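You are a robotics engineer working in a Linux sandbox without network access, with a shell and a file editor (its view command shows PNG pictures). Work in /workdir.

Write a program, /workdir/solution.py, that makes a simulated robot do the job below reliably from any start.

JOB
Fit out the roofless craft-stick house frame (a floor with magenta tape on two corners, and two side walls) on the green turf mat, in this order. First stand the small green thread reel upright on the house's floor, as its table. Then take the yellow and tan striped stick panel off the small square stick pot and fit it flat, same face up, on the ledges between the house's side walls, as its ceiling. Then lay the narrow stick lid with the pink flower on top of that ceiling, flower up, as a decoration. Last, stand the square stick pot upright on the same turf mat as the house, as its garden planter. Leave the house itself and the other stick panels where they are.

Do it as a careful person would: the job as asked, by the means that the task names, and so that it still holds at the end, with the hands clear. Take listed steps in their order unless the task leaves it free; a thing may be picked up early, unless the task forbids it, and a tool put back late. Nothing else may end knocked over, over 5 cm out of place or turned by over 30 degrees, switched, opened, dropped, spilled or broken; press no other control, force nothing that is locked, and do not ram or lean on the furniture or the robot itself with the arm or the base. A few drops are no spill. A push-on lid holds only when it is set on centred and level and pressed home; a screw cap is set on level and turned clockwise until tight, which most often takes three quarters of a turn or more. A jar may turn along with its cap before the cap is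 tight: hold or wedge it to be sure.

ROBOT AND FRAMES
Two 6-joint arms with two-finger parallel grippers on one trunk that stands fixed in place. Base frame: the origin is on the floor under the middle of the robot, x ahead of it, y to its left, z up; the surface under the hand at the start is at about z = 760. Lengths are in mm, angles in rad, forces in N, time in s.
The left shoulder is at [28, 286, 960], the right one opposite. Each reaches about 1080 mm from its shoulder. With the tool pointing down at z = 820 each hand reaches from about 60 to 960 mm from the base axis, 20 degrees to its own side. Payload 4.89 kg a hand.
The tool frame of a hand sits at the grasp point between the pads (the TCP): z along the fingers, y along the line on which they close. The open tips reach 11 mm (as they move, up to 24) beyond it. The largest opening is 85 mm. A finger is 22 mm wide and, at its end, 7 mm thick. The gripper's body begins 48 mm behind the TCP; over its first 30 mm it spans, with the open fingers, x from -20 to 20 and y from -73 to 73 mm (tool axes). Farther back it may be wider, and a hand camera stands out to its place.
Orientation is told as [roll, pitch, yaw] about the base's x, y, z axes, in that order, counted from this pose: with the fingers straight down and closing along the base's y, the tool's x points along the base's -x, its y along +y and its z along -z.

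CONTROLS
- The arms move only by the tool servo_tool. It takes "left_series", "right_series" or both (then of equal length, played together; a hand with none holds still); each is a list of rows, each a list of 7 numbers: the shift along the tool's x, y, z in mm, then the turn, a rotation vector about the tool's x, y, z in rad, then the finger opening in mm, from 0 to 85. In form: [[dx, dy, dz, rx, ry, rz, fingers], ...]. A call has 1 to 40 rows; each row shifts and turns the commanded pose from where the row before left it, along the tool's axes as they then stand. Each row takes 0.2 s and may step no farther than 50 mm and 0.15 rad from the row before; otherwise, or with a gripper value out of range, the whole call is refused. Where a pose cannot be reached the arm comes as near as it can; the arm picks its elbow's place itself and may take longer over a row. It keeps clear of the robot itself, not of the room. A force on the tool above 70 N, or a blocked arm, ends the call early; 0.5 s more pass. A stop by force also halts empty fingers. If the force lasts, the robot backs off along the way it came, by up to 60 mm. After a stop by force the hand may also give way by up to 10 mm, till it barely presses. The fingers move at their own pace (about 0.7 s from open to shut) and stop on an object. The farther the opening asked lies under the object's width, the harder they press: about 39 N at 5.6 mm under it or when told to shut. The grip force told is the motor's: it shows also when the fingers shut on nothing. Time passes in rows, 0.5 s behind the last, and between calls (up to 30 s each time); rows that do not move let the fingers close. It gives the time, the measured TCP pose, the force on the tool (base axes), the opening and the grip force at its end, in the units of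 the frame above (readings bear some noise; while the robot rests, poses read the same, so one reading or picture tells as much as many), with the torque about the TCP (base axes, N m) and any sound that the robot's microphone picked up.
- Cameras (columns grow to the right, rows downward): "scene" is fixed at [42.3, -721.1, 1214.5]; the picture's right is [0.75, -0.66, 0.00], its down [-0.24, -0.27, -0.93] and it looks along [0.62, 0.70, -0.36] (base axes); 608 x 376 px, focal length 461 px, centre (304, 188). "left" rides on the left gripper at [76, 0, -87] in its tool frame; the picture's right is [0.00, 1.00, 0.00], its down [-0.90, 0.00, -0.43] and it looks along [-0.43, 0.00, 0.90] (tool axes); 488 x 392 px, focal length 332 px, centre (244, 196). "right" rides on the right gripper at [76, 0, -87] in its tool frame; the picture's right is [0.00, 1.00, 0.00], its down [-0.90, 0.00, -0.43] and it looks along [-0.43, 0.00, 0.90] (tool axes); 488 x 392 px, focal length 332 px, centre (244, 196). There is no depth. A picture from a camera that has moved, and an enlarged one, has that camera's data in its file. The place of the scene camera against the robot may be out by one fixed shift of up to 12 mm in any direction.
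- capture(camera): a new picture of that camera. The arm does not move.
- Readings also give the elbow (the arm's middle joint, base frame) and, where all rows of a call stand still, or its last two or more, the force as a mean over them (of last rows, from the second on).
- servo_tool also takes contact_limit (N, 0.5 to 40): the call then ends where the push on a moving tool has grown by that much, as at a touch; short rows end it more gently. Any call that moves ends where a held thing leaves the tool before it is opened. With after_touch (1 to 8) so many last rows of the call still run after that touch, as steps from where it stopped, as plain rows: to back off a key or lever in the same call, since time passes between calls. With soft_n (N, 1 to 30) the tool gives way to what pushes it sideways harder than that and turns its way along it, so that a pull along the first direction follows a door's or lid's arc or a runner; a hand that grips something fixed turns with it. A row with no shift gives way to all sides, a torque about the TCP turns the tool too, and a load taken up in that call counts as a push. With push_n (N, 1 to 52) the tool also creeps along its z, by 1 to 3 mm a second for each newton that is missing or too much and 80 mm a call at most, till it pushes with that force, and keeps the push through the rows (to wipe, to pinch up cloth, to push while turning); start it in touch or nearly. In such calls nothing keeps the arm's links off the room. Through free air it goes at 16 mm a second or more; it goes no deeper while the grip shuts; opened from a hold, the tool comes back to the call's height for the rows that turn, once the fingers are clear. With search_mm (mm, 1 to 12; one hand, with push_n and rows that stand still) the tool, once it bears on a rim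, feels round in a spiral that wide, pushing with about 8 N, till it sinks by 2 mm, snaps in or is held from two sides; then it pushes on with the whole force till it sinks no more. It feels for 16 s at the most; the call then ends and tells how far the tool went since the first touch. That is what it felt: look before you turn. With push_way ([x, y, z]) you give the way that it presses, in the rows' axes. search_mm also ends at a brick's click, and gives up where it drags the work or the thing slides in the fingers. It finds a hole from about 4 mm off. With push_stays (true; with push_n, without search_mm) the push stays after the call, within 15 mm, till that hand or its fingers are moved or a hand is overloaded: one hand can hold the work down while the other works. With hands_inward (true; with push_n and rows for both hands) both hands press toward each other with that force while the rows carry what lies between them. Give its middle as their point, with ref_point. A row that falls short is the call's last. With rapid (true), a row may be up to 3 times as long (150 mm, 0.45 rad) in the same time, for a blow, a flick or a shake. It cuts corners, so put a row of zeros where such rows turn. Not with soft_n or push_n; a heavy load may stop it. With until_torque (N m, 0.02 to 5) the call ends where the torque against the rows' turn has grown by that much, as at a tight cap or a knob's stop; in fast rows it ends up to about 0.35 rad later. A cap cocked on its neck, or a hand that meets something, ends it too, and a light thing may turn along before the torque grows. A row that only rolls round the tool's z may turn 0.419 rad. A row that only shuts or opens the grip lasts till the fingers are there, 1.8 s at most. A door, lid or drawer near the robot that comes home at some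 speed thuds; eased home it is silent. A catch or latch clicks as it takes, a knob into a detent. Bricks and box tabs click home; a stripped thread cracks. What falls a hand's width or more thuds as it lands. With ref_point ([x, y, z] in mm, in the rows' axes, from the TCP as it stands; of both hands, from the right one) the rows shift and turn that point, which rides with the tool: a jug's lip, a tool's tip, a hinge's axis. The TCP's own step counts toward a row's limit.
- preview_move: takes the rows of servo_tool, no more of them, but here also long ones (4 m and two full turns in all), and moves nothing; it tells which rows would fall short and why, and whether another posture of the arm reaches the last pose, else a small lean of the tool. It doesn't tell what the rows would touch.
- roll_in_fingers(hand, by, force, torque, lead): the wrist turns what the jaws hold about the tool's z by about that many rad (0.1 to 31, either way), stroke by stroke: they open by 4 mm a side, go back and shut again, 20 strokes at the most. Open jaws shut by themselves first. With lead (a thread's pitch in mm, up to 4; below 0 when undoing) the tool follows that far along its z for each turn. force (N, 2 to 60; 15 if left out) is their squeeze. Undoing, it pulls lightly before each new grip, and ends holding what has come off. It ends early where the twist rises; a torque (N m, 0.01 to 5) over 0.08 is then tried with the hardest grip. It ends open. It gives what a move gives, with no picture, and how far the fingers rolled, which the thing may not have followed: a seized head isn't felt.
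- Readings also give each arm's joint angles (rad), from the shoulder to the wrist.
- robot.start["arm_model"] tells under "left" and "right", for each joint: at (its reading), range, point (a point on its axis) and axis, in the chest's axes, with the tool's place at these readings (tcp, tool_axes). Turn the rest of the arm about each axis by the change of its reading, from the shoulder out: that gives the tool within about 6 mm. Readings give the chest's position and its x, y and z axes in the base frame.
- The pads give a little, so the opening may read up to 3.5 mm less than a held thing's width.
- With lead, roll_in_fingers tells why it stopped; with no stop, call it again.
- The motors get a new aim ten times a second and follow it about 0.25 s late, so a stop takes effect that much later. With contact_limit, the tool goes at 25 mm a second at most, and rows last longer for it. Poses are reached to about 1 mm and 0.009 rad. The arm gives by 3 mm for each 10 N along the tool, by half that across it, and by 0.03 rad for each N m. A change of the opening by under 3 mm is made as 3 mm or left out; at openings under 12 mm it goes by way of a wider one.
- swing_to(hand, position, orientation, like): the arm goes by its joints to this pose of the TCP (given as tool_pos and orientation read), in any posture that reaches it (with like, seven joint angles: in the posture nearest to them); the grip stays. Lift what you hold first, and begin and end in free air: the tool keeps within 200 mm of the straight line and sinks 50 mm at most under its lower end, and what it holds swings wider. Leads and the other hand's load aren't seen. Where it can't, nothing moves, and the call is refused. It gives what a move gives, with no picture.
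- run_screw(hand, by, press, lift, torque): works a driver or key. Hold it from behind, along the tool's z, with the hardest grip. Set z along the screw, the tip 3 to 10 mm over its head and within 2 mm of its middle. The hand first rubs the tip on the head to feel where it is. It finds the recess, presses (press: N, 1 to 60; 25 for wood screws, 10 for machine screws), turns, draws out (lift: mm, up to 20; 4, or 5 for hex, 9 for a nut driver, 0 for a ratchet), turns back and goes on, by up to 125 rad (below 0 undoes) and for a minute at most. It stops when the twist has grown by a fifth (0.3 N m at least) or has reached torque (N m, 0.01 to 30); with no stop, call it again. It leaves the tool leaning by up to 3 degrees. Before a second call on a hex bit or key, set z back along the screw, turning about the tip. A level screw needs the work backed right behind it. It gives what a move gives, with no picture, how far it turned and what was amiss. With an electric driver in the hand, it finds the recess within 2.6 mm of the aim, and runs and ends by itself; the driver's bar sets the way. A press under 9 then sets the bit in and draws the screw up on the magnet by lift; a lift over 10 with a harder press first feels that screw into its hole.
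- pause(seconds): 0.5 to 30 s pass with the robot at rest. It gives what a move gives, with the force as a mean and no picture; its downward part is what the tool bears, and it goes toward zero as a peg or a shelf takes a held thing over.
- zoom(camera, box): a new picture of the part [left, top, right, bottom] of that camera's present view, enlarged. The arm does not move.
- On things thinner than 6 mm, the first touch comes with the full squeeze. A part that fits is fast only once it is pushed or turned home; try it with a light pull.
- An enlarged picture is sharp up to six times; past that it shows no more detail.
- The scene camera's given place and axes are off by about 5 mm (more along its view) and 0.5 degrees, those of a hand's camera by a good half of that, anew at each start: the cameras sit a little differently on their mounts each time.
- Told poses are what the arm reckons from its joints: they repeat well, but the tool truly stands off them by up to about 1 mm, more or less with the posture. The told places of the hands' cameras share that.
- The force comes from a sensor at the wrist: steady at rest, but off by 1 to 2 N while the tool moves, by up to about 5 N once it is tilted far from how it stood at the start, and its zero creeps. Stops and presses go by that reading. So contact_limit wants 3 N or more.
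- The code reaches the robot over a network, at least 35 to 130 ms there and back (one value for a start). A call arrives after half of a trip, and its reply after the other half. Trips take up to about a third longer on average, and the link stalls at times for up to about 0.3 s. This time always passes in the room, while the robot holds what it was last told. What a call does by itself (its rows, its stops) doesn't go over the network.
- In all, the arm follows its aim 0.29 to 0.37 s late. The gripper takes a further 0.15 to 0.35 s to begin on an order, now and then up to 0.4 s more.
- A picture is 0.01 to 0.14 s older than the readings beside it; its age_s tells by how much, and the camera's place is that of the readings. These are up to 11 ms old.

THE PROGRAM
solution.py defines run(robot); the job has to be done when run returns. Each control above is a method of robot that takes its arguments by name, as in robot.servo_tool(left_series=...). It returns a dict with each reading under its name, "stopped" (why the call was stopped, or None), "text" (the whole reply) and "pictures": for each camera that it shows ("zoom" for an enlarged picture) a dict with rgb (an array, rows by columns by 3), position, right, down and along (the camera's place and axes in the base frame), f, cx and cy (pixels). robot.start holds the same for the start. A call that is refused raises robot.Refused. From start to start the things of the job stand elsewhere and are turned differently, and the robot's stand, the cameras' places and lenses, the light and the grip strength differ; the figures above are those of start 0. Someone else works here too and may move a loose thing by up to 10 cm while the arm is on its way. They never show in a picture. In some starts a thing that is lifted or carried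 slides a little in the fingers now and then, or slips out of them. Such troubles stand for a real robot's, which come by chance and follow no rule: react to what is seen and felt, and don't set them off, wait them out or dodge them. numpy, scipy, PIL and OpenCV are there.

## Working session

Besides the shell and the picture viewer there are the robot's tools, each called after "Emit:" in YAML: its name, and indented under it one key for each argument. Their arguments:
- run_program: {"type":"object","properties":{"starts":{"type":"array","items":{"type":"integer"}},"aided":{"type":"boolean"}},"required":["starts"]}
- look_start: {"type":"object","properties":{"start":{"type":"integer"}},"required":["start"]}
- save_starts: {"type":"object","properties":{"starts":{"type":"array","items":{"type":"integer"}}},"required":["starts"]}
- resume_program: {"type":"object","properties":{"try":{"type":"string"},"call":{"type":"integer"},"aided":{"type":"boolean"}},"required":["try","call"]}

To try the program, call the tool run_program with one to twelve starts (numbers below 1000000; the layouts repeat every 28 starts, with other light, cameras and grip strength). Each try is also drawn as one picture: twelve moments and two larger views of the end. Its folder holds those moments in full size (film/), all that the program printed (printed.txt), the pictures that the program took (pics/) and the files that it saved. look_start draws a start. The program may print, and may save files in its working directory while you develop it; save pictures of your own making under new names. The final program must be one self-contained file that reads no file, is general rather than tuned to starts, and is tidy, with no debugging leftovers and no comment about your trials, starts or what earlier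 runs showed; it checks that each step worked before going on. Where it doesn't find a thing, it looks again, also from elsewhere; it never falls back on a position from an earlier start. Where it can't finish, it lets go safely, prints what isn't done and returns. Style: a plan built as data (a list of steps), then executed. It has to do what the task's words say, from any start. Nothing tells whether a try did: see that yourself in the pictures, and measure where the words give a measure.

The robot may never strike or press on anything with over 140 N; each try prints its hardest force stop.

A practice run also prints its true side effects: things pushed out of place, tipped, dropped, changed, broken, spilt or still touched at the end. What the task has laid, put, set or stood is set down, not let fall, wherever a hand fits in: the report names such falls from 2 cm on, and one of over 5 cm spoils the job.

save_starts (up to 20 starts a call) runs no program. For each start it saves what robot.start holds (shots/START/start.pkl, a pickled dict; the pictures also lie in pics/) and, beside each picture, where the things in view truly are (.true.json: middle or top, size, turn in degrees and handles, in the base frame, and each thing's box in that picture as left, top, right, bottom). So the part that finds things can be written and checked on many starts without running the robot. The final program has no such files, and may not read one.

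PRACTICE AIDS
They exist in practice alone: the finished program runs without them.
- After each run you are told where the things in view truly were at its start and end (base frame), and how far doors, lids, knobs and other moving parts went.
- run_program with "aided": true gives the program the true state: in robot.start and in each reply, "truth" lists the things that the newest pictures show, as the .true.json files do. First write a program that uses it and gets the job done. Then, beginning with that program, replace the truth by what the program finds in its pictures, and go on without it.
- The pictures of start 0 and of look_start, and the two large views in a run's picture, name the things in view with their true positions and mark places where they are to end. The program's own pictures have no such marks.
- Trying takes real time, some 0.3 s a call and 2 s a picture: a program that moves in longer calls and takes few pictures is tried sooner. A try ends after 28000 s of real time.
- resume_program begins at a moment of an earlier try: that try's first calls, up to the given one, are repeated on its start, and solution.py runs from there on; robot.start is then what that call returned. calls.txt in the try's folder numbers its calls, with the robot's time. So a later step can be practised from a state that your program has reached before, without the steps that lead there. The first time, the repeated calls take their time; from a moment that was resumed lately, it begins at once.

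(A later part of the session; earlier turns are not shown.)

```bash
cd /workdir && cat dev/spy.py dev/ed.py dev/ff.sh dev/exp.sh dev/fake2.py dev/x3.py dev/show.py dev/v.py; ls dev runs | head -120
```

```text
# ======== dev logging
import pickle,sys,traceback
np.set_printoptions(precision=1,suppress=True,linewidth=200)
_T={}; _S={'n':0,'t':0,'k':0}
_NAMES={'reel':'green thread reel','lid':'flower lid','panel':'striped stick panel','pot':'square stick pot'}
def _true(name):
    o=_T.get(_NAMES.get(name,name))
    if o is None: return None
    P=Pose(o.get('centre',o.get('top')),yawed(rad(o['yaw'])))
    if name=='reel': return Pose(P.p-[0,0,10])
    if name=='lid': return P@Pose([0,3.1,-13],yawed(rad(-6.3)))
    if name=='panel': return P@Pose([0,0,2],yawed(rad(90)))
    if name=='pot': return P@Pose(R=yawed(rad(90)))@Pose([-1.1,3.1,-23])
    return Pose(P.p,yawed(rad(4.5)))
def _err(name,pose):
    t=_true(name)
    if t is None: return ''
    return f"err {pose.p-t.p} {math.degrees(wrap(pose.yaw-t.yaw,math.pi)):.1f} tilt {_T[_NAMES.get(name,name)].get('tilt')}"
def _log(*a): print(f"[{_S['n']:3d} {_S['t']:5.1f}]",*a,flush=True)
class _Spy:
    def __init__(s,r):
        s.r=r; s.start=r.start; s.Refused=r.Refused
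        for o in r.start.get('truth',[]): _T[o['name']]=o
    def __getattr__(s,k):
        def f(**a):
            _S['n']+=1; o=getattr(s.r,k)(**a); _S['t']=o.get('time_s',_S['t'])
            for t in o.get('truth',[]): _T[t['name']]=t
            snd=[l for l in o.get('text','').split('\n') if 'sound' in l.lower() or 'heard' in l.lower()]
            if (o.get('stopped') and 'as much as was asked' not in o['stopped']) or snd:
                h='left' if 'left_series' in a else 'right'
                _log('STOP',k,(o.get('stopped') or '')[:130],o.get(h+'_tool_pos'),o.get(h+'_force'),o.get(h+'_width'),snd)
            if k=='swing_to': _log('swing',a['hand'],np.array(a['position']))
            return o
        return f
def _patch():
    g=globals(); v0=Hand._view
    def _view(s,pic):
        v=v0(s,pic); _S['k']+=1; v.k=_S['k']
        pickle.dump(dict(pic=pic,tool=(s.pose.p,s.pose.R),mount=(s.mount.p,s.mount.R),white=s.white,width=s.width,hand=s.name,truth=dict(_T)),open(f"v{v.k:02d}.pkl",'wb')); return v
    Hand._view=_view
    c0=clearest
    def cl(view,thing,poses,*a):
        poses=list(poses); r=c0(view,thing,poses,*a)
        if sys._getframe(1).f_code.co_name=='sight' or (r and sys._getframe(2).f_code.co_name!='sight'):
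            _log(f'v{view.k:02d}',thing.name,[round(float(likeness(view,thing,p)),2) if p else None for p in poses],*((r.p,round(math.degrees(r.yaw)),_err(thing.name,r)) if r else ('NONE',)))
        return r
    g['clearest']=cl
    h0=spot_house
    def sh(view):
        r=h0(view); _log(f'v{view.k:02d} house',*((round(float(agreement(view,HOUSE_EDGES,r)),2),r.p,_err('house frame floor',r)) if r else ('NONE',))); return r
    g['spot_house']=sh
    def after(cls,name,say):
        f0=getattr(cls,name)
        def f(s,*a,**k):
            r=f0(s,*a,**k); _log(name,*say(s,r,*a)); return r
        setattr(cls,name,f)
    after(Job,'choose',lambda s,r,e,p,goal:(r.hand.name,round(math.degrees((p@r.turn).yaw)),[i for i,x in enumerate(e.grips) if x is r.grip],'crowd',round(float(s.crowding(p@r.turn@r.grip.take)),1),'goal',goal.p,'house',_err('house frame floor',s.house)))
    after(Job,'grasp',lambda s,r,e,h:(h.width,h.pose.p))
    def inhand(s):
        h,n=s.load.hand,s.load.errand.thing.name; o=_T.get(_NAMES.get(n.split()[0],n))
        return (n,h.pose.p,'w',h.width,'g',h.reading.get(h.name+'_grasp_force'))+(('in tool',h.pose.inverse()(o['centre']),'tilt',o['tilt']) if o else ())
    after(Job,'carry',lambda s,r,*a:inhand(s))
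    after(Hand,'wait',lambda s,r,*a:[(n,_T[v]['centre'],_T[v]['yaw'],_T[v]['tilt']) for n,v in _NAMES.items() if v in _T])
    after(Job,'in_place',lambda s,r,*a:(r,))
    after(Job,'watch',lambda s,r,e,w,h:('hold',r.p,round(math.degrees(math.atan2(r.R[1,2],r.R[0,2])),1),'in house',(s.house.inverse()@w.hand.pose@r.inverse()).p))
    after(Hand,'lower',lambda s,r,d:(r,s.pose.p,s.reading.get(s.name+'_force')))
    after(Hand,'overview',lambda s,r,y:(s.name,round(float(s.mount_clarity),2),s.mount.p))
_run0=run
def run(robot):
    old=sys.stdout; sys.stdout=open('log.txt','w'); _patch()
    try: _run0(_Spy(robot))
    except Exception as e:
        traceback.print_exc(file=sys.stdout); print('EXC',repr(e)[:150],file=old)
    finally: sys.stdout.close(); sys.stdout=old
    print(*[l[:150] for l in open('log.txt').read().split('\n') if l.startswith(('Could','Not done','All four'))],sep='\n')
def sub(f,*ab):
    f='/workdir/src/'+{'b':'10_base.py','v':'20_vision.py','t':'25_things.py','h':'30_hand.py','s':'40_steps.py'}.get(f,f)
    s=open(f).read()
    for a,b in zip(ab[::2],ab[1::2]):
        assert s.count(a)==1,(a,s.count(a)); s=s.replace(a,b)
    open(f,'w').write(s)
(python dev/fake2.py $1 $(seq 0 13) > /tmp/a.txt 2>&1 &  python dev/fake2.py $1 $(seq 14 27) > /tmp/b.txt 2>&1; wait); cat /tmp/a.txt /tmp/b.txt | cut -c1-300
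#!/bin/bash
# exp.sh file.py : library + experiment run() + spy
cd /workdir; cat src/*.py "$1" dev/spy.py > solution.py; python3 -c "import ast;ast.parse(open('solution.py').read())"
"""offline stand-in: true perception, my kinematics, box clearances.  fake2.py seed N..."""
import glob,pickle,sys,json,io,contextlib,traceback
for f in sorted(glob.glob('/workdir/src/*.py')): exec(open(f).read())
np.set_printoptions(precision=0,suppress=True,linewidth=200)
W={}
class Fake:
    class Refused(Exception): pass
    def __init__(s,n,seed):
        s.start=pickle.load(open(f'/workdir/shots/{n}/start.pkl','rb')); s.r=dict(s.start); s.rng=np.random.default_rng(seed*100+n); s.seed=seed
        t={o['name']:o for o in json.load(open(f'/workdir/shots/{n}/pics/000_scene.true.json'))['things']}
        m=np.array(t['green turf mat']['centre'])-[828,-37,833]; s.m=m; s.H=Pose(m+[845,-12,857],yawed(rad(4.5)))
        P=lambda k:Pose(t[k]['centre'],yawed(rad(t[k]['yaw'])))
        s.T={'reel':Pose(P('green thread reel').p-[0,0,10]),'lid':P('flower lid')@Pose([0,3.1,-13],yawed(rad(-6.3))),'panel':Pose(m+[552,130,809]),'pot':Pose(m+[551,133,760])}
        s.box={'pen':(Pose(m+[709,292,760],yawed(rad(-24))),(-42,-55,0),(42,55,84)),'cap':(Pose(m+[550,-130,760]),(-18,-18,0),(18,18,12)),
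          'mat':(Pose(m+[828,-37,760]),(-142,-300,0),(142,194,77)),'table':(Pose(m+[310,0,0]),(0,-900,0),(900,900,758)),'roll':(Pose(m+[835,-153,837]),(-42,-42,0),(42,42,55)),
          'wallL':(s.H,(-60,56,-20),(62,63,75)),'wallR':(s.H,(-60,-63,-20),(62,-56,75)),'gabL':(s.H,(-60,57,75),(62,63,136)),'gabR':(s.H,(-60,-63,75),(62,-57,136)),'floor':(s.H,(-57,-57,-20),(57,57,0)),'basket':(Pose(m+[840,295,760]),(-110,-110,0),(110,110,120)),'back':(Pose(m+[915,0,760]),(0,-400,0),(200,400,260))}
        s.K={h:Kinematics(s.start,h) for h in('left','right')}; s.held=None; s.near={}; s.notes=[]; s.moved=set(); s.cur=None; s.rows=0
    def pose(s,h): return Pose(s.r[h+'_tool_pos'],Rotation.from_euler('xyz',s.r[h+'_orientation']).as_matrix()@TOOL_DOWN)
    def hull(s,h):
        w=s.r[h+'_width']/2; tip=tip_reach(2*w)
        return s.pose(h)(np.r_[block((-11,11),(-w-7,-w,w,w+7),(tip,tip-12,tip-25)),block((-14,14),(-w-22,w+22),(-20,)),block((-20,20),np.linspace(-1,1,7)*(45+28*w/42.5),(-48,-63,-78)),HAND_HULL[HAND_HULL[:,2]<=-75][18:]])
    def set(s,h,P,q):
        s.r=dict(s.r); s.r[h+'_tool_pos']=list(P.p); s.r[h+'_orientation']=list(Rotation.from_matrix(P.R@TOOL_DOWN).as_euler('xyz')); s.r[h+'_joint angles']=list(q); s.rows+=1
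        if s.held and s.held[0]==h: s.T[s.held[1]]=P@s.held[2]
        pts=s.hull(h); B=dict(s.box)
        for th in(REEL,LID,PANEL,POT):
            if th.name!=s.cur and not(th is POT and s.cur=='panel' and 0): B[th.name]=(s.T[th.name],th.solid.min(0),th.solid.max(0))
        for k,(F,lo,hi) in B.items():
            l=F.inverse()(pts); d=np.maximum(l-hi,lo-l); d=np.where((d>0).any(1),np.linalg.norm(np.maximum(d,0),axis=1),d.max(1)).min()
            if d<s.near.get((k,s.cur),(99,))[0]: s.near[k,s.cur]=(d,h,P.p)
        def chain(h):
            t,p,_=s.K[h].forward(s.r[h+'_joint angles']); c=np.r_[p[2:],[t.p]]; return np.concatenate([np.linspace(a,b,6) for a,b in zip(c,c[1:])]+[[t([76,0,-87])]])
        d=np.linalg.norm(chain('left')[:,None]-chain('right')[None],axis=2).min()-120
        if d<s.near.get(('arms',s.cur),(99,))[0]: s.near['arms',s.cur]=(d,h,P.p)
    def servo_tool(s,left_series=None,right_series=None,**k):
        h='left' if left_series else 'right'; rows=left_series or right_series
        if 'contact_limit' in k: rows=rows[:-5]
        for r in rows:
            assert np.linalg.norm(r[:3])<=50 and (np.linalg.norm(r[3:6])<=.15 or (np.linalg.norm(r[:5])<1e-6 and abs(r[5])<.419)),r
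            P=s.pose(h)@Pose(r[:3],turn(r[3:6])); q=s.K[h].solve(P,s.r[h+'_joint angles'])
            if q is None: s.notes.append(f'tight {h} {P.p}'); q=s.r[h+'_joint angles']
            w={'reel':31,'panel':2,'lid':40.8,'pot':56}.get(s.cur,0)
            if r[6]<w and not s.held:
                e={'reel':STAND_REEL,'panel':FIT_PANEL}.get(s.cur)
                s.held=(h,s.cur,P.inverse()@s.T[s.cur] if s.cur!='panel' else FIT_PANEL.grips[0].hold.inverse())
            if s.held and s.held[0]==h and r[6]>w and not(s.cur=='lid' and 0): s.held=None
            s.r[h+'_width']=max(r[6],w) if s.held and s.held[0]==h else r[6]; s.set(h,P,q)
        return {**s.r,'stopped':'touch' if 'contact_limit' in k else None}
    def swing_to(s,hand,position,orientation,like):
        P=Pose(position,Rotation.from_euler('xyz',orientation).as_matrix()@TOOL_DOWN); q=s.K[hand].solve(P,like,True); assert q is not None
        if abs(abs(P.p[1])-540)>1: s.notes.append(f'swing {hand} {s.pose(hand).p}->{P.p}')
        s.set(hand,P,q); return {**s.r,'stopped':None}
    def capture(s,camera): return s.start
    def zoom(s,camera,box): return {'pictures':{'zoom':None}}
    def pause(s,seconds): return s.r
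class View:
    def __init__(s,pic,camera,*a): s.camera=camera
    def project(s,p): return p
    def sample(s,c,p):
        R=W['r']
        if c==TURF: l=R.H.inverse()(p); return ((l[:,0]<-50)&(p[:,0]>R.m[0]+686)&(abs(l[:,1])<150))*1.
        B=[R.box[k] for k in('pen','cap','mat')]+[(R.T[t.name],t.solid.min(0),t.solid.max(0)) for t in(REEL,LID,PANEL)]; o=np.ones(p.shape[:-1])
        for F,lo,hi in B: l=F.inverse()(p)[...,:2]; o[((l>np.array(lo)[:2])&(l<np.array(hi)[:2])).all(-1)]=0
        return o
mount_from_fingers=lambda *a:(0,None); spot_house=lambda v:W['r'].H; refine=lambda v,e,p,**k:p; agreement=lambda *a:1
spot=lambda v,t,*a:W['r'].T[t.name]; clearest=lambda v,t,p,*a:p[0]
def sight(v,t,e,*a,**k):
    R=W['r']; p=R.T[t.name]
    if R.seed and t.name not in R.moved and t.name!='panel' and v.camera.p[2]<960 and p.p[2]<765:
        R.moved.add(t.name)
        for _ in range(50):
            a=R.rng.uniform(0,7); q=p+R.rng.uniform(50,100)*np.array([math.cos(a),math.sin(a),0]); pts=np.r_[q(t.solid),[q.p]]; pts[:,2]=761
            if q.p[0]>R.m[0]+330 and not any(touches(pts,F,np.array([lo,hi],float),15) for F,lo,hi in [R.box[k] for k in('pen','cap','mat')]+[(R.T[o.name],o.solid.min(0),o.solid.max(0)) for o in(LID,PANEL) if o.name!=t.name and R.T[o.name].p[2]<820]): R.T[t.name]=p=q; break
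    return p.level() if t is not REEL else Pose(p.p)
d0=Job.deliver
def deliver(s,e): W['r'].cur=e.thing.name; d0(s,e)
PLAN=[(x[0],deliver,*x[2:]) if x[1] is d0 else x for x in PLAN]
c0=Job.choose
def choose(s,e,p,g):
    w=c0(s,e,p,g); W['r'].notes.append(f"{e.thing.name[:2]}:{w.hand.name[0]}{round(math.degrees((p@w.turn).yaw))}"+(f"/{[i for i,x in enumerate(e.grips) if x is w.grip][0]}" if e.thing is LID else '')); return w
Job.choose=choose
if __name__=='__main__':
  for n in map(int,sys.argv[2:]):
    b=io.StringIO(); W['r']=R=Fake(n,int(sys.argv[1]))
    try:
        with contextlib.redirect_stdout(b): run(R)
    except Exception: traceback.print_exc()
    lim=lambda k,c:{'table':-4,'arms':15,'floor':-2,'mat':8,'gabL':2,'gabR':2}.get(k,-3 if (k,c)==('panel','lid') else 8)
    print(n,R.rows,*R.notes[:12],[l[10:] for l in dict.fromkeys(b.getvalue().split('\n')) if l[:3] in('Cou','Not')] or '',*[f'| {k}/{c} {d:.0f} {p}' for (k,c),(d,h,p) in R.near.items() if d<lim(k,c)],flush=True)

def run(robot):
    job=Job(robot); h=job.right
    job.left.park(); h.overview(-150)
    def grip(x,dip):
        pose=tips_at([x,-0.7-(x+36)*0.02,0],pointing(0,rad(dip),math.pi),54,0).moved(x=11); return pose+5*UP
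    def goto(name,f):
        for k in range(4):
            P=_true(name); g=f(P); q=h.arm.solve(g+UP*60,WRIST_UNDER,True); h.opening=54
            if h.aim.p[2]<860: h.move(h.aim+UP*(860-h.aim.p[2]))
            h.travel(g+UP*30,q) if h.aim.p[2]>900 else (h.move(g+UP*70),h.move(g+UP*30))
            h.view(); h.wait(.5)
            if np.linalg.norm(_true(name).p-P.p)<3: return P,g
    def shake(N,g2,n,out):
        t0=h.pose.inverse()(_T[N]['centre']); out+=f' w {h.width} g {h.reading["right_grasp_force"]} {t0}:'
        try:
            for k in range(n):
                h.move(g2+[0,60*(-1)**k,0],stride=20); d=h.pose.inverse()(_T[N]['centre'])-t0
                out+=f" {_T[N]['tilt']}/{d[0]:.0f}/{d[2]:.0f}"
        except Trouble as e: out+=' LOST' if 'left the tool' in str(e) else str(e)
        _log('RES',out.replace('-0','0'))
    pan=_true('panel')
    P,g=goto('reel',lambda P:tips_at(P([0,0,3]),pointing(0,rad(85)),32,0))
    h.move(g,stride=12); h.fingers(40,0,0); h.move(g+UP*35,stride=8)
    shake('green thread reel',Pose([440,-60,g.p[2]+35],g.R),24,'reel')
    h.lower(40); h.fingers(54,54); h.move(h.aim+UP*60); h.overview(-300)
    for rep in range(5):
        try:
            P,g=goto('lid',lambda P:P@grip(-42,75))
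            if _T['flower lid']['tilt']>20: return
            h.move(g,stride=12); h.lower(12); h.fingers(50,47,44,41,38,0,0,0,press=4); g=h.aim; hold=P.inverse()@g
            on=Pose(pan([-57+20,-20,0]),np.eye(3))@hold
            h.move(g+UP*25,stride=8); h.move(Pose(on.p+[-70,-130,-24],on.R)); h.move(Pose(on.p+[-70,-130,8],on.R),stride=8); h.move(on+UP*8); h.lower(14)
            h.fingers(50,50); h.move(h.aim+UP*-9+[-3,0,0],stride=5); h.fingers(46,43,0,0); g=h.aim
            h.move(g+UP*15,stride=8); h.move(g+[-60,-160,15],stride=20); g2=Pose([450,-280,g.p[2]-14],g.R); h.move(g2,stride=20)
            shake('flower lid',g2,24,'deep')
            h.lower(40)
        except Trouble as e: _log('RES prep',str(e)[:130])
        h.fingers(54,54); h.move(h.aim+UP*40); h.wait(.5)
"""show.py out cols scale files.pkl[:zoom]"""
import sys,cv2,pickle,numpy as np
out=sys.argv[1]; cols=int(sys.argv[2]); sc=float(sys.argv[3]); ims=[]
for f in sys.argv[4:]:
    f,_,k=f.partition(':'); d=pickle.load(open(f,'rb')); p=d if 'rgb' in d else d[k or 'pic']
    i=np.ascontiguousarray(p['rgb'][...,::-1]); i=cv2.resize(i,(int(488*sc),int(488*sc*i.shape[0]/i.shape[1])),interpolation=cv2.INTER_AREA if 488*sc<i.shape[1] else cv2.INTER_CUBIC)
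    cv2.putText(i,'/'.join(f.split('/')[-2:])[:-4]+' '+k,(3,12),0,0.4,(0,0,255),1); ims.append(i)
h=max(i.shape[0] for i in ims);w=max(i.shape[1] for i in ims); rows=(len(ims)+cols-1)//cols
M=np.zeros((rows*h,cols*w,3),np.uint8)
for k,i in enumerate(ims): M[k//cols*h:k//cols*h+i.shape[0],k%cols*w:k%cols*w+i.shape[1]]=i
cv2.imwrite(out,M)
import glob,pickle,sys,time,os
for f in sorted(glob.glob('/workdir/src/[123]*.py')): exec(open(f).read())
np.set_printoptions(precision=2,suppress=True,linewidth=200)
def load(f): return pickle.load(open(f,'rb'))
RUNS=['runs/010_start0']+[f'runs/012_start{n}' for n in range(1,7)]
def white_of(pic):
    a=pic['rgb'].reshape(-1,3).astype(float); return np.median(a[a.sum(1)>np.median(a.sum(1))],0)
def draw(view,pic,edges,pose,sc=2,img=None,col=(255,0,0)):
    if img is None: img=cv2.resize(np.ascontiguousarray(pic['rgb'][...,::-1]),None,fx=sc,fy=sc,interpolation=cv2.INTER_CUBIC)
    for u,v in (view.project(pose(edges.points))+.5)*sc-.5: cv2.circle(img,(int(u*16),int(v*16)),20,col,-1,cv2.LINE_AA,4)
    return img
def mont(ims,cols,out='view/a.png'):
    h=max(i.shape[0] for i in ims);w=max(i.shape[1] for i in ims); M=np.zeros(((len(ims)+cols-1)//cols*h,cols*w,3),np.uint8)
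    for k,i in enumerate(ims): M[k//cols*h:k//cols*h+i.shape[0],k%cols*w:k%cols*w+i.shape[1]]=i
    cv2.imwrite(out,M)
_cal={}
def cal(R):
    if R not in _cal:
        W={load(f)['hand']:white_of(load(f)['pic']) for f in glob.glob(R+'/0[12]_over.pkl')}; M={}
        for h,pats in(('left',['_pot','pot_pre']),('right',['lid_near','lid_pre'])):
            best=None
            for f in sum((glob.glob(R+'/*'+p+'.pkl') for p in pats),[]):
                d=load(f); v=View(d["pic"],CAMERA_MOUNT,W[h]); m=mount_from_fingers(v,d["width"])[1]
                if m is None: continue
                s=agreement(v,finger_edges(d['width']),CAMERA_MOUNT@m.inverse())
                if best is None or s>best[0]: best=(s,m)
            M[h]=best[1]
        _cal[R]=W,M
    return _cal[R]
def get(R,pat,k='pic',i=-1,hide=True):
    W,M=cal(R); d=load(sorted(glob.glob(R+'/*'+pat+'.pkl'))[i]); T=Pose(*d['tool'])
    return d,View(d[k],T@M[d['hand']],W[d['hand']],[T(s) for s in finger_solids(d['width'])] if hide else ())
def tpose(d,name,dy=0):
    o=d['truth'][name]; return Pose(o.get('centre',o.get('top')),yawed(rad(o['yaw']+dy)))
def rect(view,pic,pose,half,sc,z=0):
    """x up, y to the left"""
    a=(np.arange(int(2*half*sc))+.5)/sc-half; X,Y=np.meshgrid(-a,-a,indexing='ij')
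    px=view.project(pose(np.stack([X,Y,0*X+z],-1))).astype(np.float32)
    return cv2.remap(np.ascontiguousarray(pic['rgb'][...,::-1]),px[...,0],px[...,1],cv2.INTER_CUBIC).astype(np.float32)
def ticks(img,half,sc,step=10):
    img=np.clip(img,0,255).astype(np.uint8)
    for x in np.arange(-(half//step)*step,half,step):
        for y in np.arange(-(half//step)*step,half,step):
            cv2.drawMarker(img,(int((half-y)*sc),int((half-x)*sc)),(255,0,0) if x and y else (0,0,255),cv2.MARKER_CROSS,5)
    return img
def true_pose(d,thing):
    if thing is REEL: return Pose(tpose(d,'green thread reel').p-[0,0,10])
    if thing is LID: return tpose(d,'flower lid')@Pose([0,3.1,-13],yawed(rad(-6.3)))
    if thing is PANEL: return tpose(d,'striped stick panel',90)+[0,0,2]
    if thing is POT: return tpose(d,'square stick pot',90)@Pose([-1.1,3.1,-23])
    return Pose(tpose(d,'house frame floor').p,yawed(rad(4.5)))
def getv(f):
    d=load(f); T=Pose(*d['tool']); return d,View(d['pic'],T@Pose(*d['mount']),d['white'],[T(s) for s in finger_solids(d['width'])])
dev:
aided1.py
aided2.py
ba.py
c1.py
c2.py
c3.py
e1.py
ed.py
exp.sh
f1.py
f2.py
f3.py
fake.py
fake2.py
ff.sh
g1.py
g2.py
g3.py
g4.py
g5.py
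k1.py
kin.py
lib.py
mont.py
p1.py
p2.py
p3.py
p4.py
quiet.py
show.py
spy.py
t1.py
t2.py
t3.py
t4.py
tab.py
v.py
x1.py
x2.py
x3.py
y1.py

runs:
003_start0
004_start0
005_start0
006_start0
007_start0
009_start0
010_start0
011_start0
012_start1
012_start2
012_start3
012_start4
012_start5
012_start6
013_start7
014_start7
015_start12
015_start21
015_start24
016_start12
016_start17
016_start24
016_start6
017_start6
018_start6
019_start12
020_start0
020_start1
020_start10
020_start11
020_start13
020_start14
020_start15
020_start16
020_start18
020_start19
020_start8
020_start9
021_start0
021_start1
022_start1
```

View /workdir/start0/pics/000_scene.png

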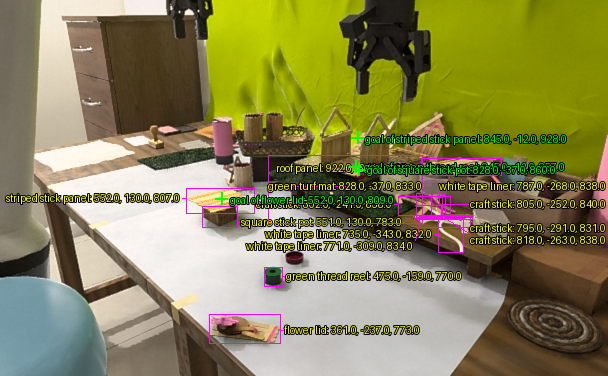

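```bash
cd /workdir && cp -r src src_v2 && grep -h "grasp" runs/020_start*/log.txt | awk '{print $(NF-3)}' | sort -n | tr '\n' ' '; echo; grep -h -i -B1 -A3 "left the tool" runs/0{16,20}_start*/log.txt | cut -c1-220 | head -70
```

```text
[ [ [ [ [ [ [ [ [ [ [ [ [507.2 [535.7 [536.5 1.9 2.0 2.0 2.0 2.0 2.0 2.1 2.1 2.1 2.1 30.7 30.8 31.1 31.3 31.5 31.5 31.5 31.6 31.6 31.7 32.0 65.9 65.9 65.9 65.9 66.0 66.0 66.0 66.1 66.1 66.1 508.3 583.1 
[ 82 132.6] grasp 40.9 [ 598.8 -416.1  784.7]
[ 85 137.6] STOP servo_tool stopped in row 7 (right hand): the held thing left the tool; the commanded pose is now the measured one [623.9, -362.8, 988.8] [-1.2, 0.9, -0.3] 33.6 ['heard: thud']
Could not lay the lid on the ceiling: the right hand did not get where it was sent (stopped in row 7 (right hand): the held thing left the tool; the commanded pose is now the measured one)
[ 89 146.3] overview right 0.66 [ 75.7   0.2 -85.8]
[ 91 148.4] overview right 0.71 [ 75.8   0.4 -85.8]
[ 91 148.4] v26 lid [0.76] [ 576.5 -364.1  760. ] 69 err [-0.5 -0.8  0. ] -1.4 tilt 0
--
[100 162.1] grasp 40.9 [ 565.7 -394.7  784.6]
[102 165.0] STOP servo_tool stopped in row 5 (right hand): the held thing left the tool; the commanded pose is now the measured one [565.3, -394.0, 953.7] [-1.1, 0.8, -0.3] 33.6 []
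Could not lay the lid on the ceiling: the right hand did not get where it was sent (stopped in row 5 (right hand): the held thing left the tool; the commanded pose is now the measured one)
[107 176.8] overview right 0.73 [ 75.8   0.3 -85.8]
[109 179.5] overview right 0.73 [ 75.8   0.3 -85.8]
[111 185.7] swing left [ 500.  540. 1080.]
--
[ 94 163.6] grasp 65.9 [545.6 182.6 799.4]
[ 96 166.3] STOP servo_tool stopped in row 3 (left hand): the held thing left the tool; the commanded pose is now the measured one [545.9, 182.8, 907.8] [-1.3, 0.4, -0.1] 54.8 []
Could not stand the pot on the turf mat: the left hand did not get where it was sent (stopped in row 3 (left hand): the held thing left the tool; the commanded pose is now the measured one)
[101 175.4] overview left 0.65 [ 72.1   0.5 -81. ]
[103 177.3] overview left 0.65 [ 72.1   0.5 -81. ]
[103 177.3] v29 pot [0.52] [604.  198.7 760. ] -1 err [ 9.   6.6 -4. ] -0.1 tilt 90
--
[ 82 136.0] carry lid [684.3 -23.7 989.7] w 40.0 g 20.5 in tool [28.3  4.8 19.7] tilt 6
[ 83 138.4] STOP servo_tool stopped in row 9 (right hand): the held thing left the tool; the commanded pose is now the measured one [802.4, -15.2, 980.2] [1.2, 1.2, -1.5] 44.4 []
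Could not lay the lid on the ceiling: the right hand did not get where it was sent (stopped in row 9 (right hand): the held thing left the tool; the commanded pose is now the measured one)
[ 84 140.0] wait ('reel', [823.0, -13.0, 867.0], 163.0, 0) ('lid', [814.0, -14.0, 945.0], 23.0, 0) ('panel', [845.0, -13.0, 930.0], -86.0, 0) ('pot', [551.0, 130.0, 783.0], -90.0, 0)
[ 87 150.9] v25 lid [0.11, 0.7] [812.7  -9.9 935.6] 16 err [-0.1  1.2  3.6] -0.7 tilt 0
[ 89 152.6] v26 lid [0.06, 0.72] [812.8 -11.  935.6] 16 err [0.  0.1 3.6] -1.2 tilt 0
--
[ 24  34.2] carry reel [464.1 182.4 801.3] w 31.6 g 23.6 in tool [-4.4  1.6 18.3] tilt 0
[ 25  35.8] STOP servo_tool stopped in row 5 (left hand): the held thing left the tool; the commanded pose is now the measured one [464.0, 182.4, 837.1] [2.8, 3.4, -2.7] 0.0 []
Could not stand the reel on the house's floor: the left hand did not get where it was sent (stopped in row 5 (left hand): the held thing left the tool; the commanded pose is now the measured one)
[ 26  37.4] wait ('reel', [480.0, 175.0, 770.0], -153.0, 0) ('lid', [603.0, -365.0, 773.0], 87.0, 0) ('panel', [602.0, 180.0, 807.0], -90.0, 2) ('pot', [601.0, 180.0, 783.0], -90.0, 0)
[ 30  47.2] swing left [ 500.  540. 1080.]
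[ 32  49.9] overview left 0.73 [ 77.2  -1.2 -87.8]
```

```bash
cd /workdir && cat runs/020_start0/log.txt | cut -c1-200 | sed -n 1,140p
```

```text
[  2   1.5] overview right 0.64 [ 76.8  -1.3 -87.1]
[  4   3.1] overview right 0.65 [ 76.9  -1.2 -87.1]
[  6   4.7] overview left 0.63 [ 77.4  -0.1 -88.4]
[  8   6.5] overview left 0.63 [ 77.4  -0.1 -88.4]
[  8   6.5] v01 reel [0.86] [ 476.5 -159.6  760. ] 0 err [ 1.5 -0.6  0. ] 0.0 tilt 0
[  8   6.5] v03 panel [0.68] [549.9 128.5 809. ] 1 err [-2.1 -1.5  0. ] 0.6 tilt 2
[  8   6.5] v01 lid [0.69, 0.1] [ 359.6 -239.3  760. ] 125 err [ 1.  -0.3  0. ] -0.1 tilt 0
[ 11  11.5] v05 house 0.6 [839.2 -10.9 863.9] err [-5.8  1.1  6.9] -0.1 tilt None
[ 13  19.0] swing left [ 500.  540. 1080.]
[ 15  22.7] v06 house 0.93 [844.  -11.3 860.6] err [-1.   0.7  3.6] -0.1 tilt None
[ 15  22.7] choose left -50 [0] crowd 1.8 goal [823.1 -12.9 860.6] house err [-1.   0.7  3.6] -0.1 tilt None
[ 18  26.1] v07 reel [0.85, 0.85] [ 476.  -159.6  760. ] 0 err [ 1.  -0.6  0. ] 0.0 tilt 0
[ 18  26.1] v07 reel [0.85] [ 476.  -159.6  760. ] 0 err [ 1.  -0.6  0. ] 0.0 tilt 0
[ 20  27.9] v08 reel [0.93, 0.93] [ 475.5 -159.5  760. ] 0 err [ 0.5 -0.5  0. ] 0.0 tilt 0
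[ 20  27.9] v08 reel [0.93] [ 475.5 -159.5  760. ] 0 err [ 0.5 -0.5  0. ] 0.0 tilt 0
[ 22  29.6] v09 reel [0.96, 0.96] [ 475.2 -159.4  760. ] 0 err [ 0.2 -0.4  0. ] 0.0 tilt 0
[ 22  29.6] v09 reel [0.96] [ 475.2 -159.4  760. ] 0 err [ 0.2 -0.4  0. ] 0.0 tilt 0
[ 23  32.2] grasp 31.6 [ 466.9 -149.   781.9]
[ 24  33.7] carry reel [ 454.9 -135.2  801.4] w 31.6 g 38.4 in tool [-5.  -0.6 17.5] tilt 0
[ 25  37.1] carry reel [ 454.8 -135.5  913.6] w 31.6 g 39.3 in tool [-5.2 -0.8 17.5] tilt 0
[ 26  40.6] carry reel [700.4 -22.9 913.1] w 31.6 g 38.5 in tool [-4.6 -0.9 17.7] tilt 0
[ 27  42.9] carry reel [809.4 -14.7 894.4] w 31.6 g 38.7 in tool [-4.9 -0.7 17.8] tilt 0
[ 28  46.2] lower True [809.5 -14.8 878.9] [3.7, 3.1, -3.5]
[ 33  52.3] v10 reel [1.0, 1.0] [821.  -13.  860.6] 54 err [-2.  -0.   3.6] 54.4 tilt 0
[ 33  52.3] in_place True
[ 36  61.3] choose left 1 [0] crowd 4.3 goal [843.8 -11.8 935.6] house err [-1.2  0.2  3.6] -0.0 tilt None
[ 39  66.8] v12 panel [0.77, None] [547.8 130.2 809. ] 1 err [-4.2  0.2  0. ] 1.3 tilt 2
[ 39  66.8] v12 panel [0.77] [547.8 130.2 809. ] 1 err [-4.2  0.2  0. ] 1.3 tilt 2
[ 41  68.7] v13 panel [0.4, None] [552.6 130.8 809. ] 5 err [0.6 0.8 0. ] 4.6 tilt 2
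[ 43  70.1] v14 panel [0.48, None] [552.6 130.2 809. ] 5 err [0.6 0.2 0. ] 5.5 tilt 2
[ 44  73.3] grasp 2.0 [485.2 129.  828.7]
[ 45  74.8] carry panel [485.1 129.1 858.8] w 2.0 g 32.5 in tool [-0.6 -1.3 69.7] tilt 12
[ 46  78.0] carry panel [484.8 128.9 949.1] w 2.0 g 32.6 in tool [-0.4 -1.8 69.1] tilt 12
[ 47  81.1] carry panel [643.  -28.  949.1] w 2.0 g 32.4 in tool [-0.2 -1.  69.2] tilt 0
[ 48  81.1] v15 panel [0.82, 0.74] [712.  -22.8 950. ] 3 err [-0.   0.2 -0. ] 0.1 tilt 0
[ 48  81.1] watch hold [-69.2  -1.4  -0.9] 1.2 in house [-132.3   -0.7   89.3]
[ 49  82.2] carry panel [640.6 -29.4 949.2] w 2.0 g 31.9 in tool [-0.4 -1.1 69.7] tilt 0
[ 50  84.7] carry panel [774.7 -18.9 948.8] w 2.0 g 32.5 in tool [-0.9 -1.7 69.5] tilt 0
[ 51  84.7] v16 panel [0.84, None] [851.1 -12.2 949.7] 4 err [7.1 0.8 0.7] -0.6 tilt 0
[ 51  84.7] watch hold [-76.6  -0.8  -0.9] 1.2 in house [ 7.2 -0.9 89. ]
[ 52  85.9] carry panel [775.3 -18.  941.2] w 2.0 g 32.3 in tool [-0.8 -1.1 69. ] tilt 0
[ 53  88.5] lower True [775.4 -18.5 931. ] [4.1, 5.2, -6.0]
[ 54  88.5] v17 panel [0.82, None] [849.2 -11.7 932. ] 4 err [5.2 0.3 0. ] -0.5 tilt 0
[ 54  88.5] watch hold [-74.2  -1.   -1. ] 1.2 in house [ 5.4 -0.3 71.4]
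[ 60  99.8] v18 panel [0.82, 0.82] [843.8 -11.7 935.6] 4 err [-0.2  0.3  3.6] -0.6 tilt 0
[ 60  99.8] in_place True
[ 60  99.8] choose right 125 [0] crowd 2.9 goal [843.8 -11.8 935.6] house err [-1.2  0.2  3.6] -0.0 tilt None
[ 63 104.3] v19 lid [0.9, 0.9] [ 358.8 -239.4  760. ] 125 err [ 0.2 -0.4  0. ] -0.1 tilt 0
[ 63 104.3] v19 lid [0.9] [ 358.8 -239.4  760. ] 125 err [ 0.2 -0.4  0. ] -0.1 tilt 0
[ 65 106.1] v20 lid [0.06, None] NONE
[ 65 106.1] choose right 125 [0] crowd 2.9 goal [843.8 -11.8 935.6] house err [-1.2  0.2  3.6] -0.0 tilt None
[ 69 109.7] v21 lid [0.05, 0.86] [ 367.6 -293.6  760. ] 123 err [-0.1 -0.6  0. ] -1.2 tilt 0
[ 69 109.7] v21 lid [0.86] [ 367.6 -293.6  760. ] 123 err [-0.1 -0.6  0. ] -1.2 tilt 0
[ 69 109.7] choose right 123 [0] crowd 1.1 goal [843.8 -11.8 935.6] house err [-1.2  0.2  3.6] -0.0 tilt None
[ 73 113.1] v22 lid [0.91, 0.91] [ 367.8 -293.8  760. ] 124 err [ 0.1 -0.8  0. ] -0.8 tilt 0
[ 73 113.1] v22 lid [0.91] [ 367.8 -293.8  760. ] 124 err [ 0.1 -0.8  0. ] -0.8 tilt 0
[ 75 115.0] v23 lid [0.91, 0.91] [ 367.7 -293.4  760. ] 124 err [ 0.1 -0.3  0. ] -0.4 tilt 0
[ 75 115.0] v23 lid [0.91] [ 367.7 -293.4  760. ] 124 err [ 0.1 -0.3  0. ] -0.4 tilt 0
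[ 77 116.2] v24 lid [0.88, 0.88] [ 367.9 -293.5  760. ] 125 err [ 0.3 -0.4  0. ] -0.1 tilt 0
[ 77 116.2] v24 lid [0.88] [ 367.9 -293.5  760. ] 125 err [ 0.3 -0.4  0. ] -0.1 tilt 0
[ 78 118.1] lower True [ 384.9 -318.7  782.9] [-0.3, 0.8, 1.3]
[ 79 121.8] grasp 40.8 [ 385.4 -319.   784.9]
[ 80 123.3] carry lid [ 384.9 -318.5  809.1] w 40.8 g 23.8 in tool [28.3  2.8 20.1] tilt 0
[ 81 128.6] carry lid [ 385.1 -318.8  989.7] w 40.8 g 23.6 in tool [27.4  3.1 19.5] tilt 0
[ 82 136.0] carry lid [684.3 -23.7 989.7] w 40.0 g 20.5 in tool [28.3  4.8 19.7] tilt 6
[ 83 138.4] STOP servo_tool stopped in row 9 (right hand): the held thing left the tool; the commanded pose is now the measured one [802.4, -15.2, 980.2] [1.2, 1.2, -1.5] 44.4 []
Could not lay the lid on the ceiling: the right hand did not get where it was sent (stopped in row 9 (right hand): the held thing left the tool; the commanded pose is now the measured one)
[ 84 140.0] wait ('reel', [823.0, -13.0, 867.0], 163.0, 0) ('lid', [814.0, -14.0, 945.0], 23.0, 0) ('panel', [845.0, -13.0, 930.0], -86.0, 0) ('pot', [551.0, 130.0, 783.0], -90.0, 0)
[ 87 150.9] v25 lid [0.11, 0.7] [812.7  -9.9 935.6] 16 err [-0.1  1.2  3.6] -0.7 tilt 0
[ 89 152.6] v26 lid [0.06, 0.72] [812.8 -11.  935.6] 16 err [0.  0.1 3.6] -1.2 tilt 0
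[ 91 156.3] v27 lid [0.01, 0.89] [813.5 -10.3 935.6] 17 err [0.7 0.8 3.6] -0.1 tilt 0
[ 93 158.1] v28 lid [0.16, 0.71] [812.4 -11.7 935.6] 16 err [-0.3 -0.6  3.6] -0.7 tilt 0
[ 93 158.1] in_place False
[ 96 165.6] overview right 0.65 [ 76.8  -1.2 -86.9]
[ 98 167.3] overview right 0.65 [ 76.8  -1.2 -86.9]
[100 173.3] swing left [ 500.  540. 1080.]
[102 176.7] overview left 0.65 [ 77.5  -0.1 -88.7]
[104 178.4] overview left 0.65 [ 77.5  -0.1 -88.7]
Could not lay the lid on the ceiling: the lid is not to be seen the right way up
[110 194.2] v34 lid [0.14, 0.67] [812.8 -10.  935.6] 16 err [0.  1.1 3.6] -0.7 tilt 0
[112 195.9] v35 lid [0.07, 0.72] [812.5 -10.8 935.6] 15 err [-0.3  0.4  3.6] -1.2 tilt 0
[114 199.6] v36 lid [0.01, 0.89] [813.4 -10.3 935.6] 17 err [0.6 0.9 3.6] 0.1 tilt 0
[116 201.5] v37 lid [0.08, 0.72] [812.8 -11.7 935.6] 16 err [ 0.  -0.6  3.6] -0.6 tilt 0
[116 201.5] in_place False
[119 208.9] overview right 0.65 [ 76.8  -1.2 -86.9]
[121 210.6] overview right 0.65 [ 76.8  -1.2 -86.9]
[124 215.7] overview left 0.67 [ 77.5  -0.  -88.7]
[126 218.3] overview left 0.67 [ 77.5  -0.  -88.7]
Could not lay the lid on the ceiling: the lid is not to be seen the right way up
[132 233.4] v43 lid [0.12, 0.68] [812.7  -9.9 935.6] 16 err [-0.   1.2  3.6] -0.7 tilt 0
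[134 235.0] v44 lid [0.05, 0.72] [812.9 -11.  935.6] 16 err [0.1 0.2 3.6] -1.0 tilt 0
[136 238.7] v45 lid [-0.11, 0.9] [813.4 -10.5 935.6] 17 err [0.6 0.6 3.6] 0.4 tilt 0
[138 240.6] v46 lid [0.08, 0.71] [812.6 -11.8 935.6] 16 err [-0.2 -0.6  3.6] -0.6 tilt 0
[138 240.6] in_place False
[141 247.9] overview right 0.65 [ 76.8  -1.2 -86.9]
[143 249.6] overview right 0.65 [ 76.8  -1.2 -86.9]
[146 254.3] overview left 0.69 [ 77.5  -0.1 -88.7]
[148 256.0] overview left 0.69 [ 77.5  -0.1 -88.7]
Could not lay the lid on the ceiling: the lid is not to be seen the right way up
[154 273.6] v52 lid [0.1, 0.67] [813.1 -10.2 935.6] 16 err [0.3 1.  3.6] -0.7 tilt 0
[156 276.1] v53 lid [0.02, 0.72] [812.9 -10.8 935.6] 16 err [0.1 0.3 3.6] -1.1 tilt 0
[158 279.8] v54 lid [-0.03, 0.88] [813.1 -10.  935.6] 17 err [0.3 1.1 3.6] 0.1 tilt 0
[160 281.7] v55 lid [0.07, 0.71] [812.6 -11.7 935.6] 16 err [-0.1 -0.5  3.6] -0.5 tilt 0
[160 281.7] in_place False
[163 289.0] overview right 0.65 [ 76.8  -1.2 -86.9]
[165 290.7] overview right 0.65 [ 76.8  -1.2 -86.9]
[168 295.5] overview left 0.69 [ 77.5  -0.1 -88.7]
[170 297.1] overview left 0.69 [ 77.5  -0.1 -88.7]
Could not lay the lid on the ceiling: the lid is not to be seen the right way up
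Not done: lay the lid on the ceiling; stand the pot on the turf mat
```

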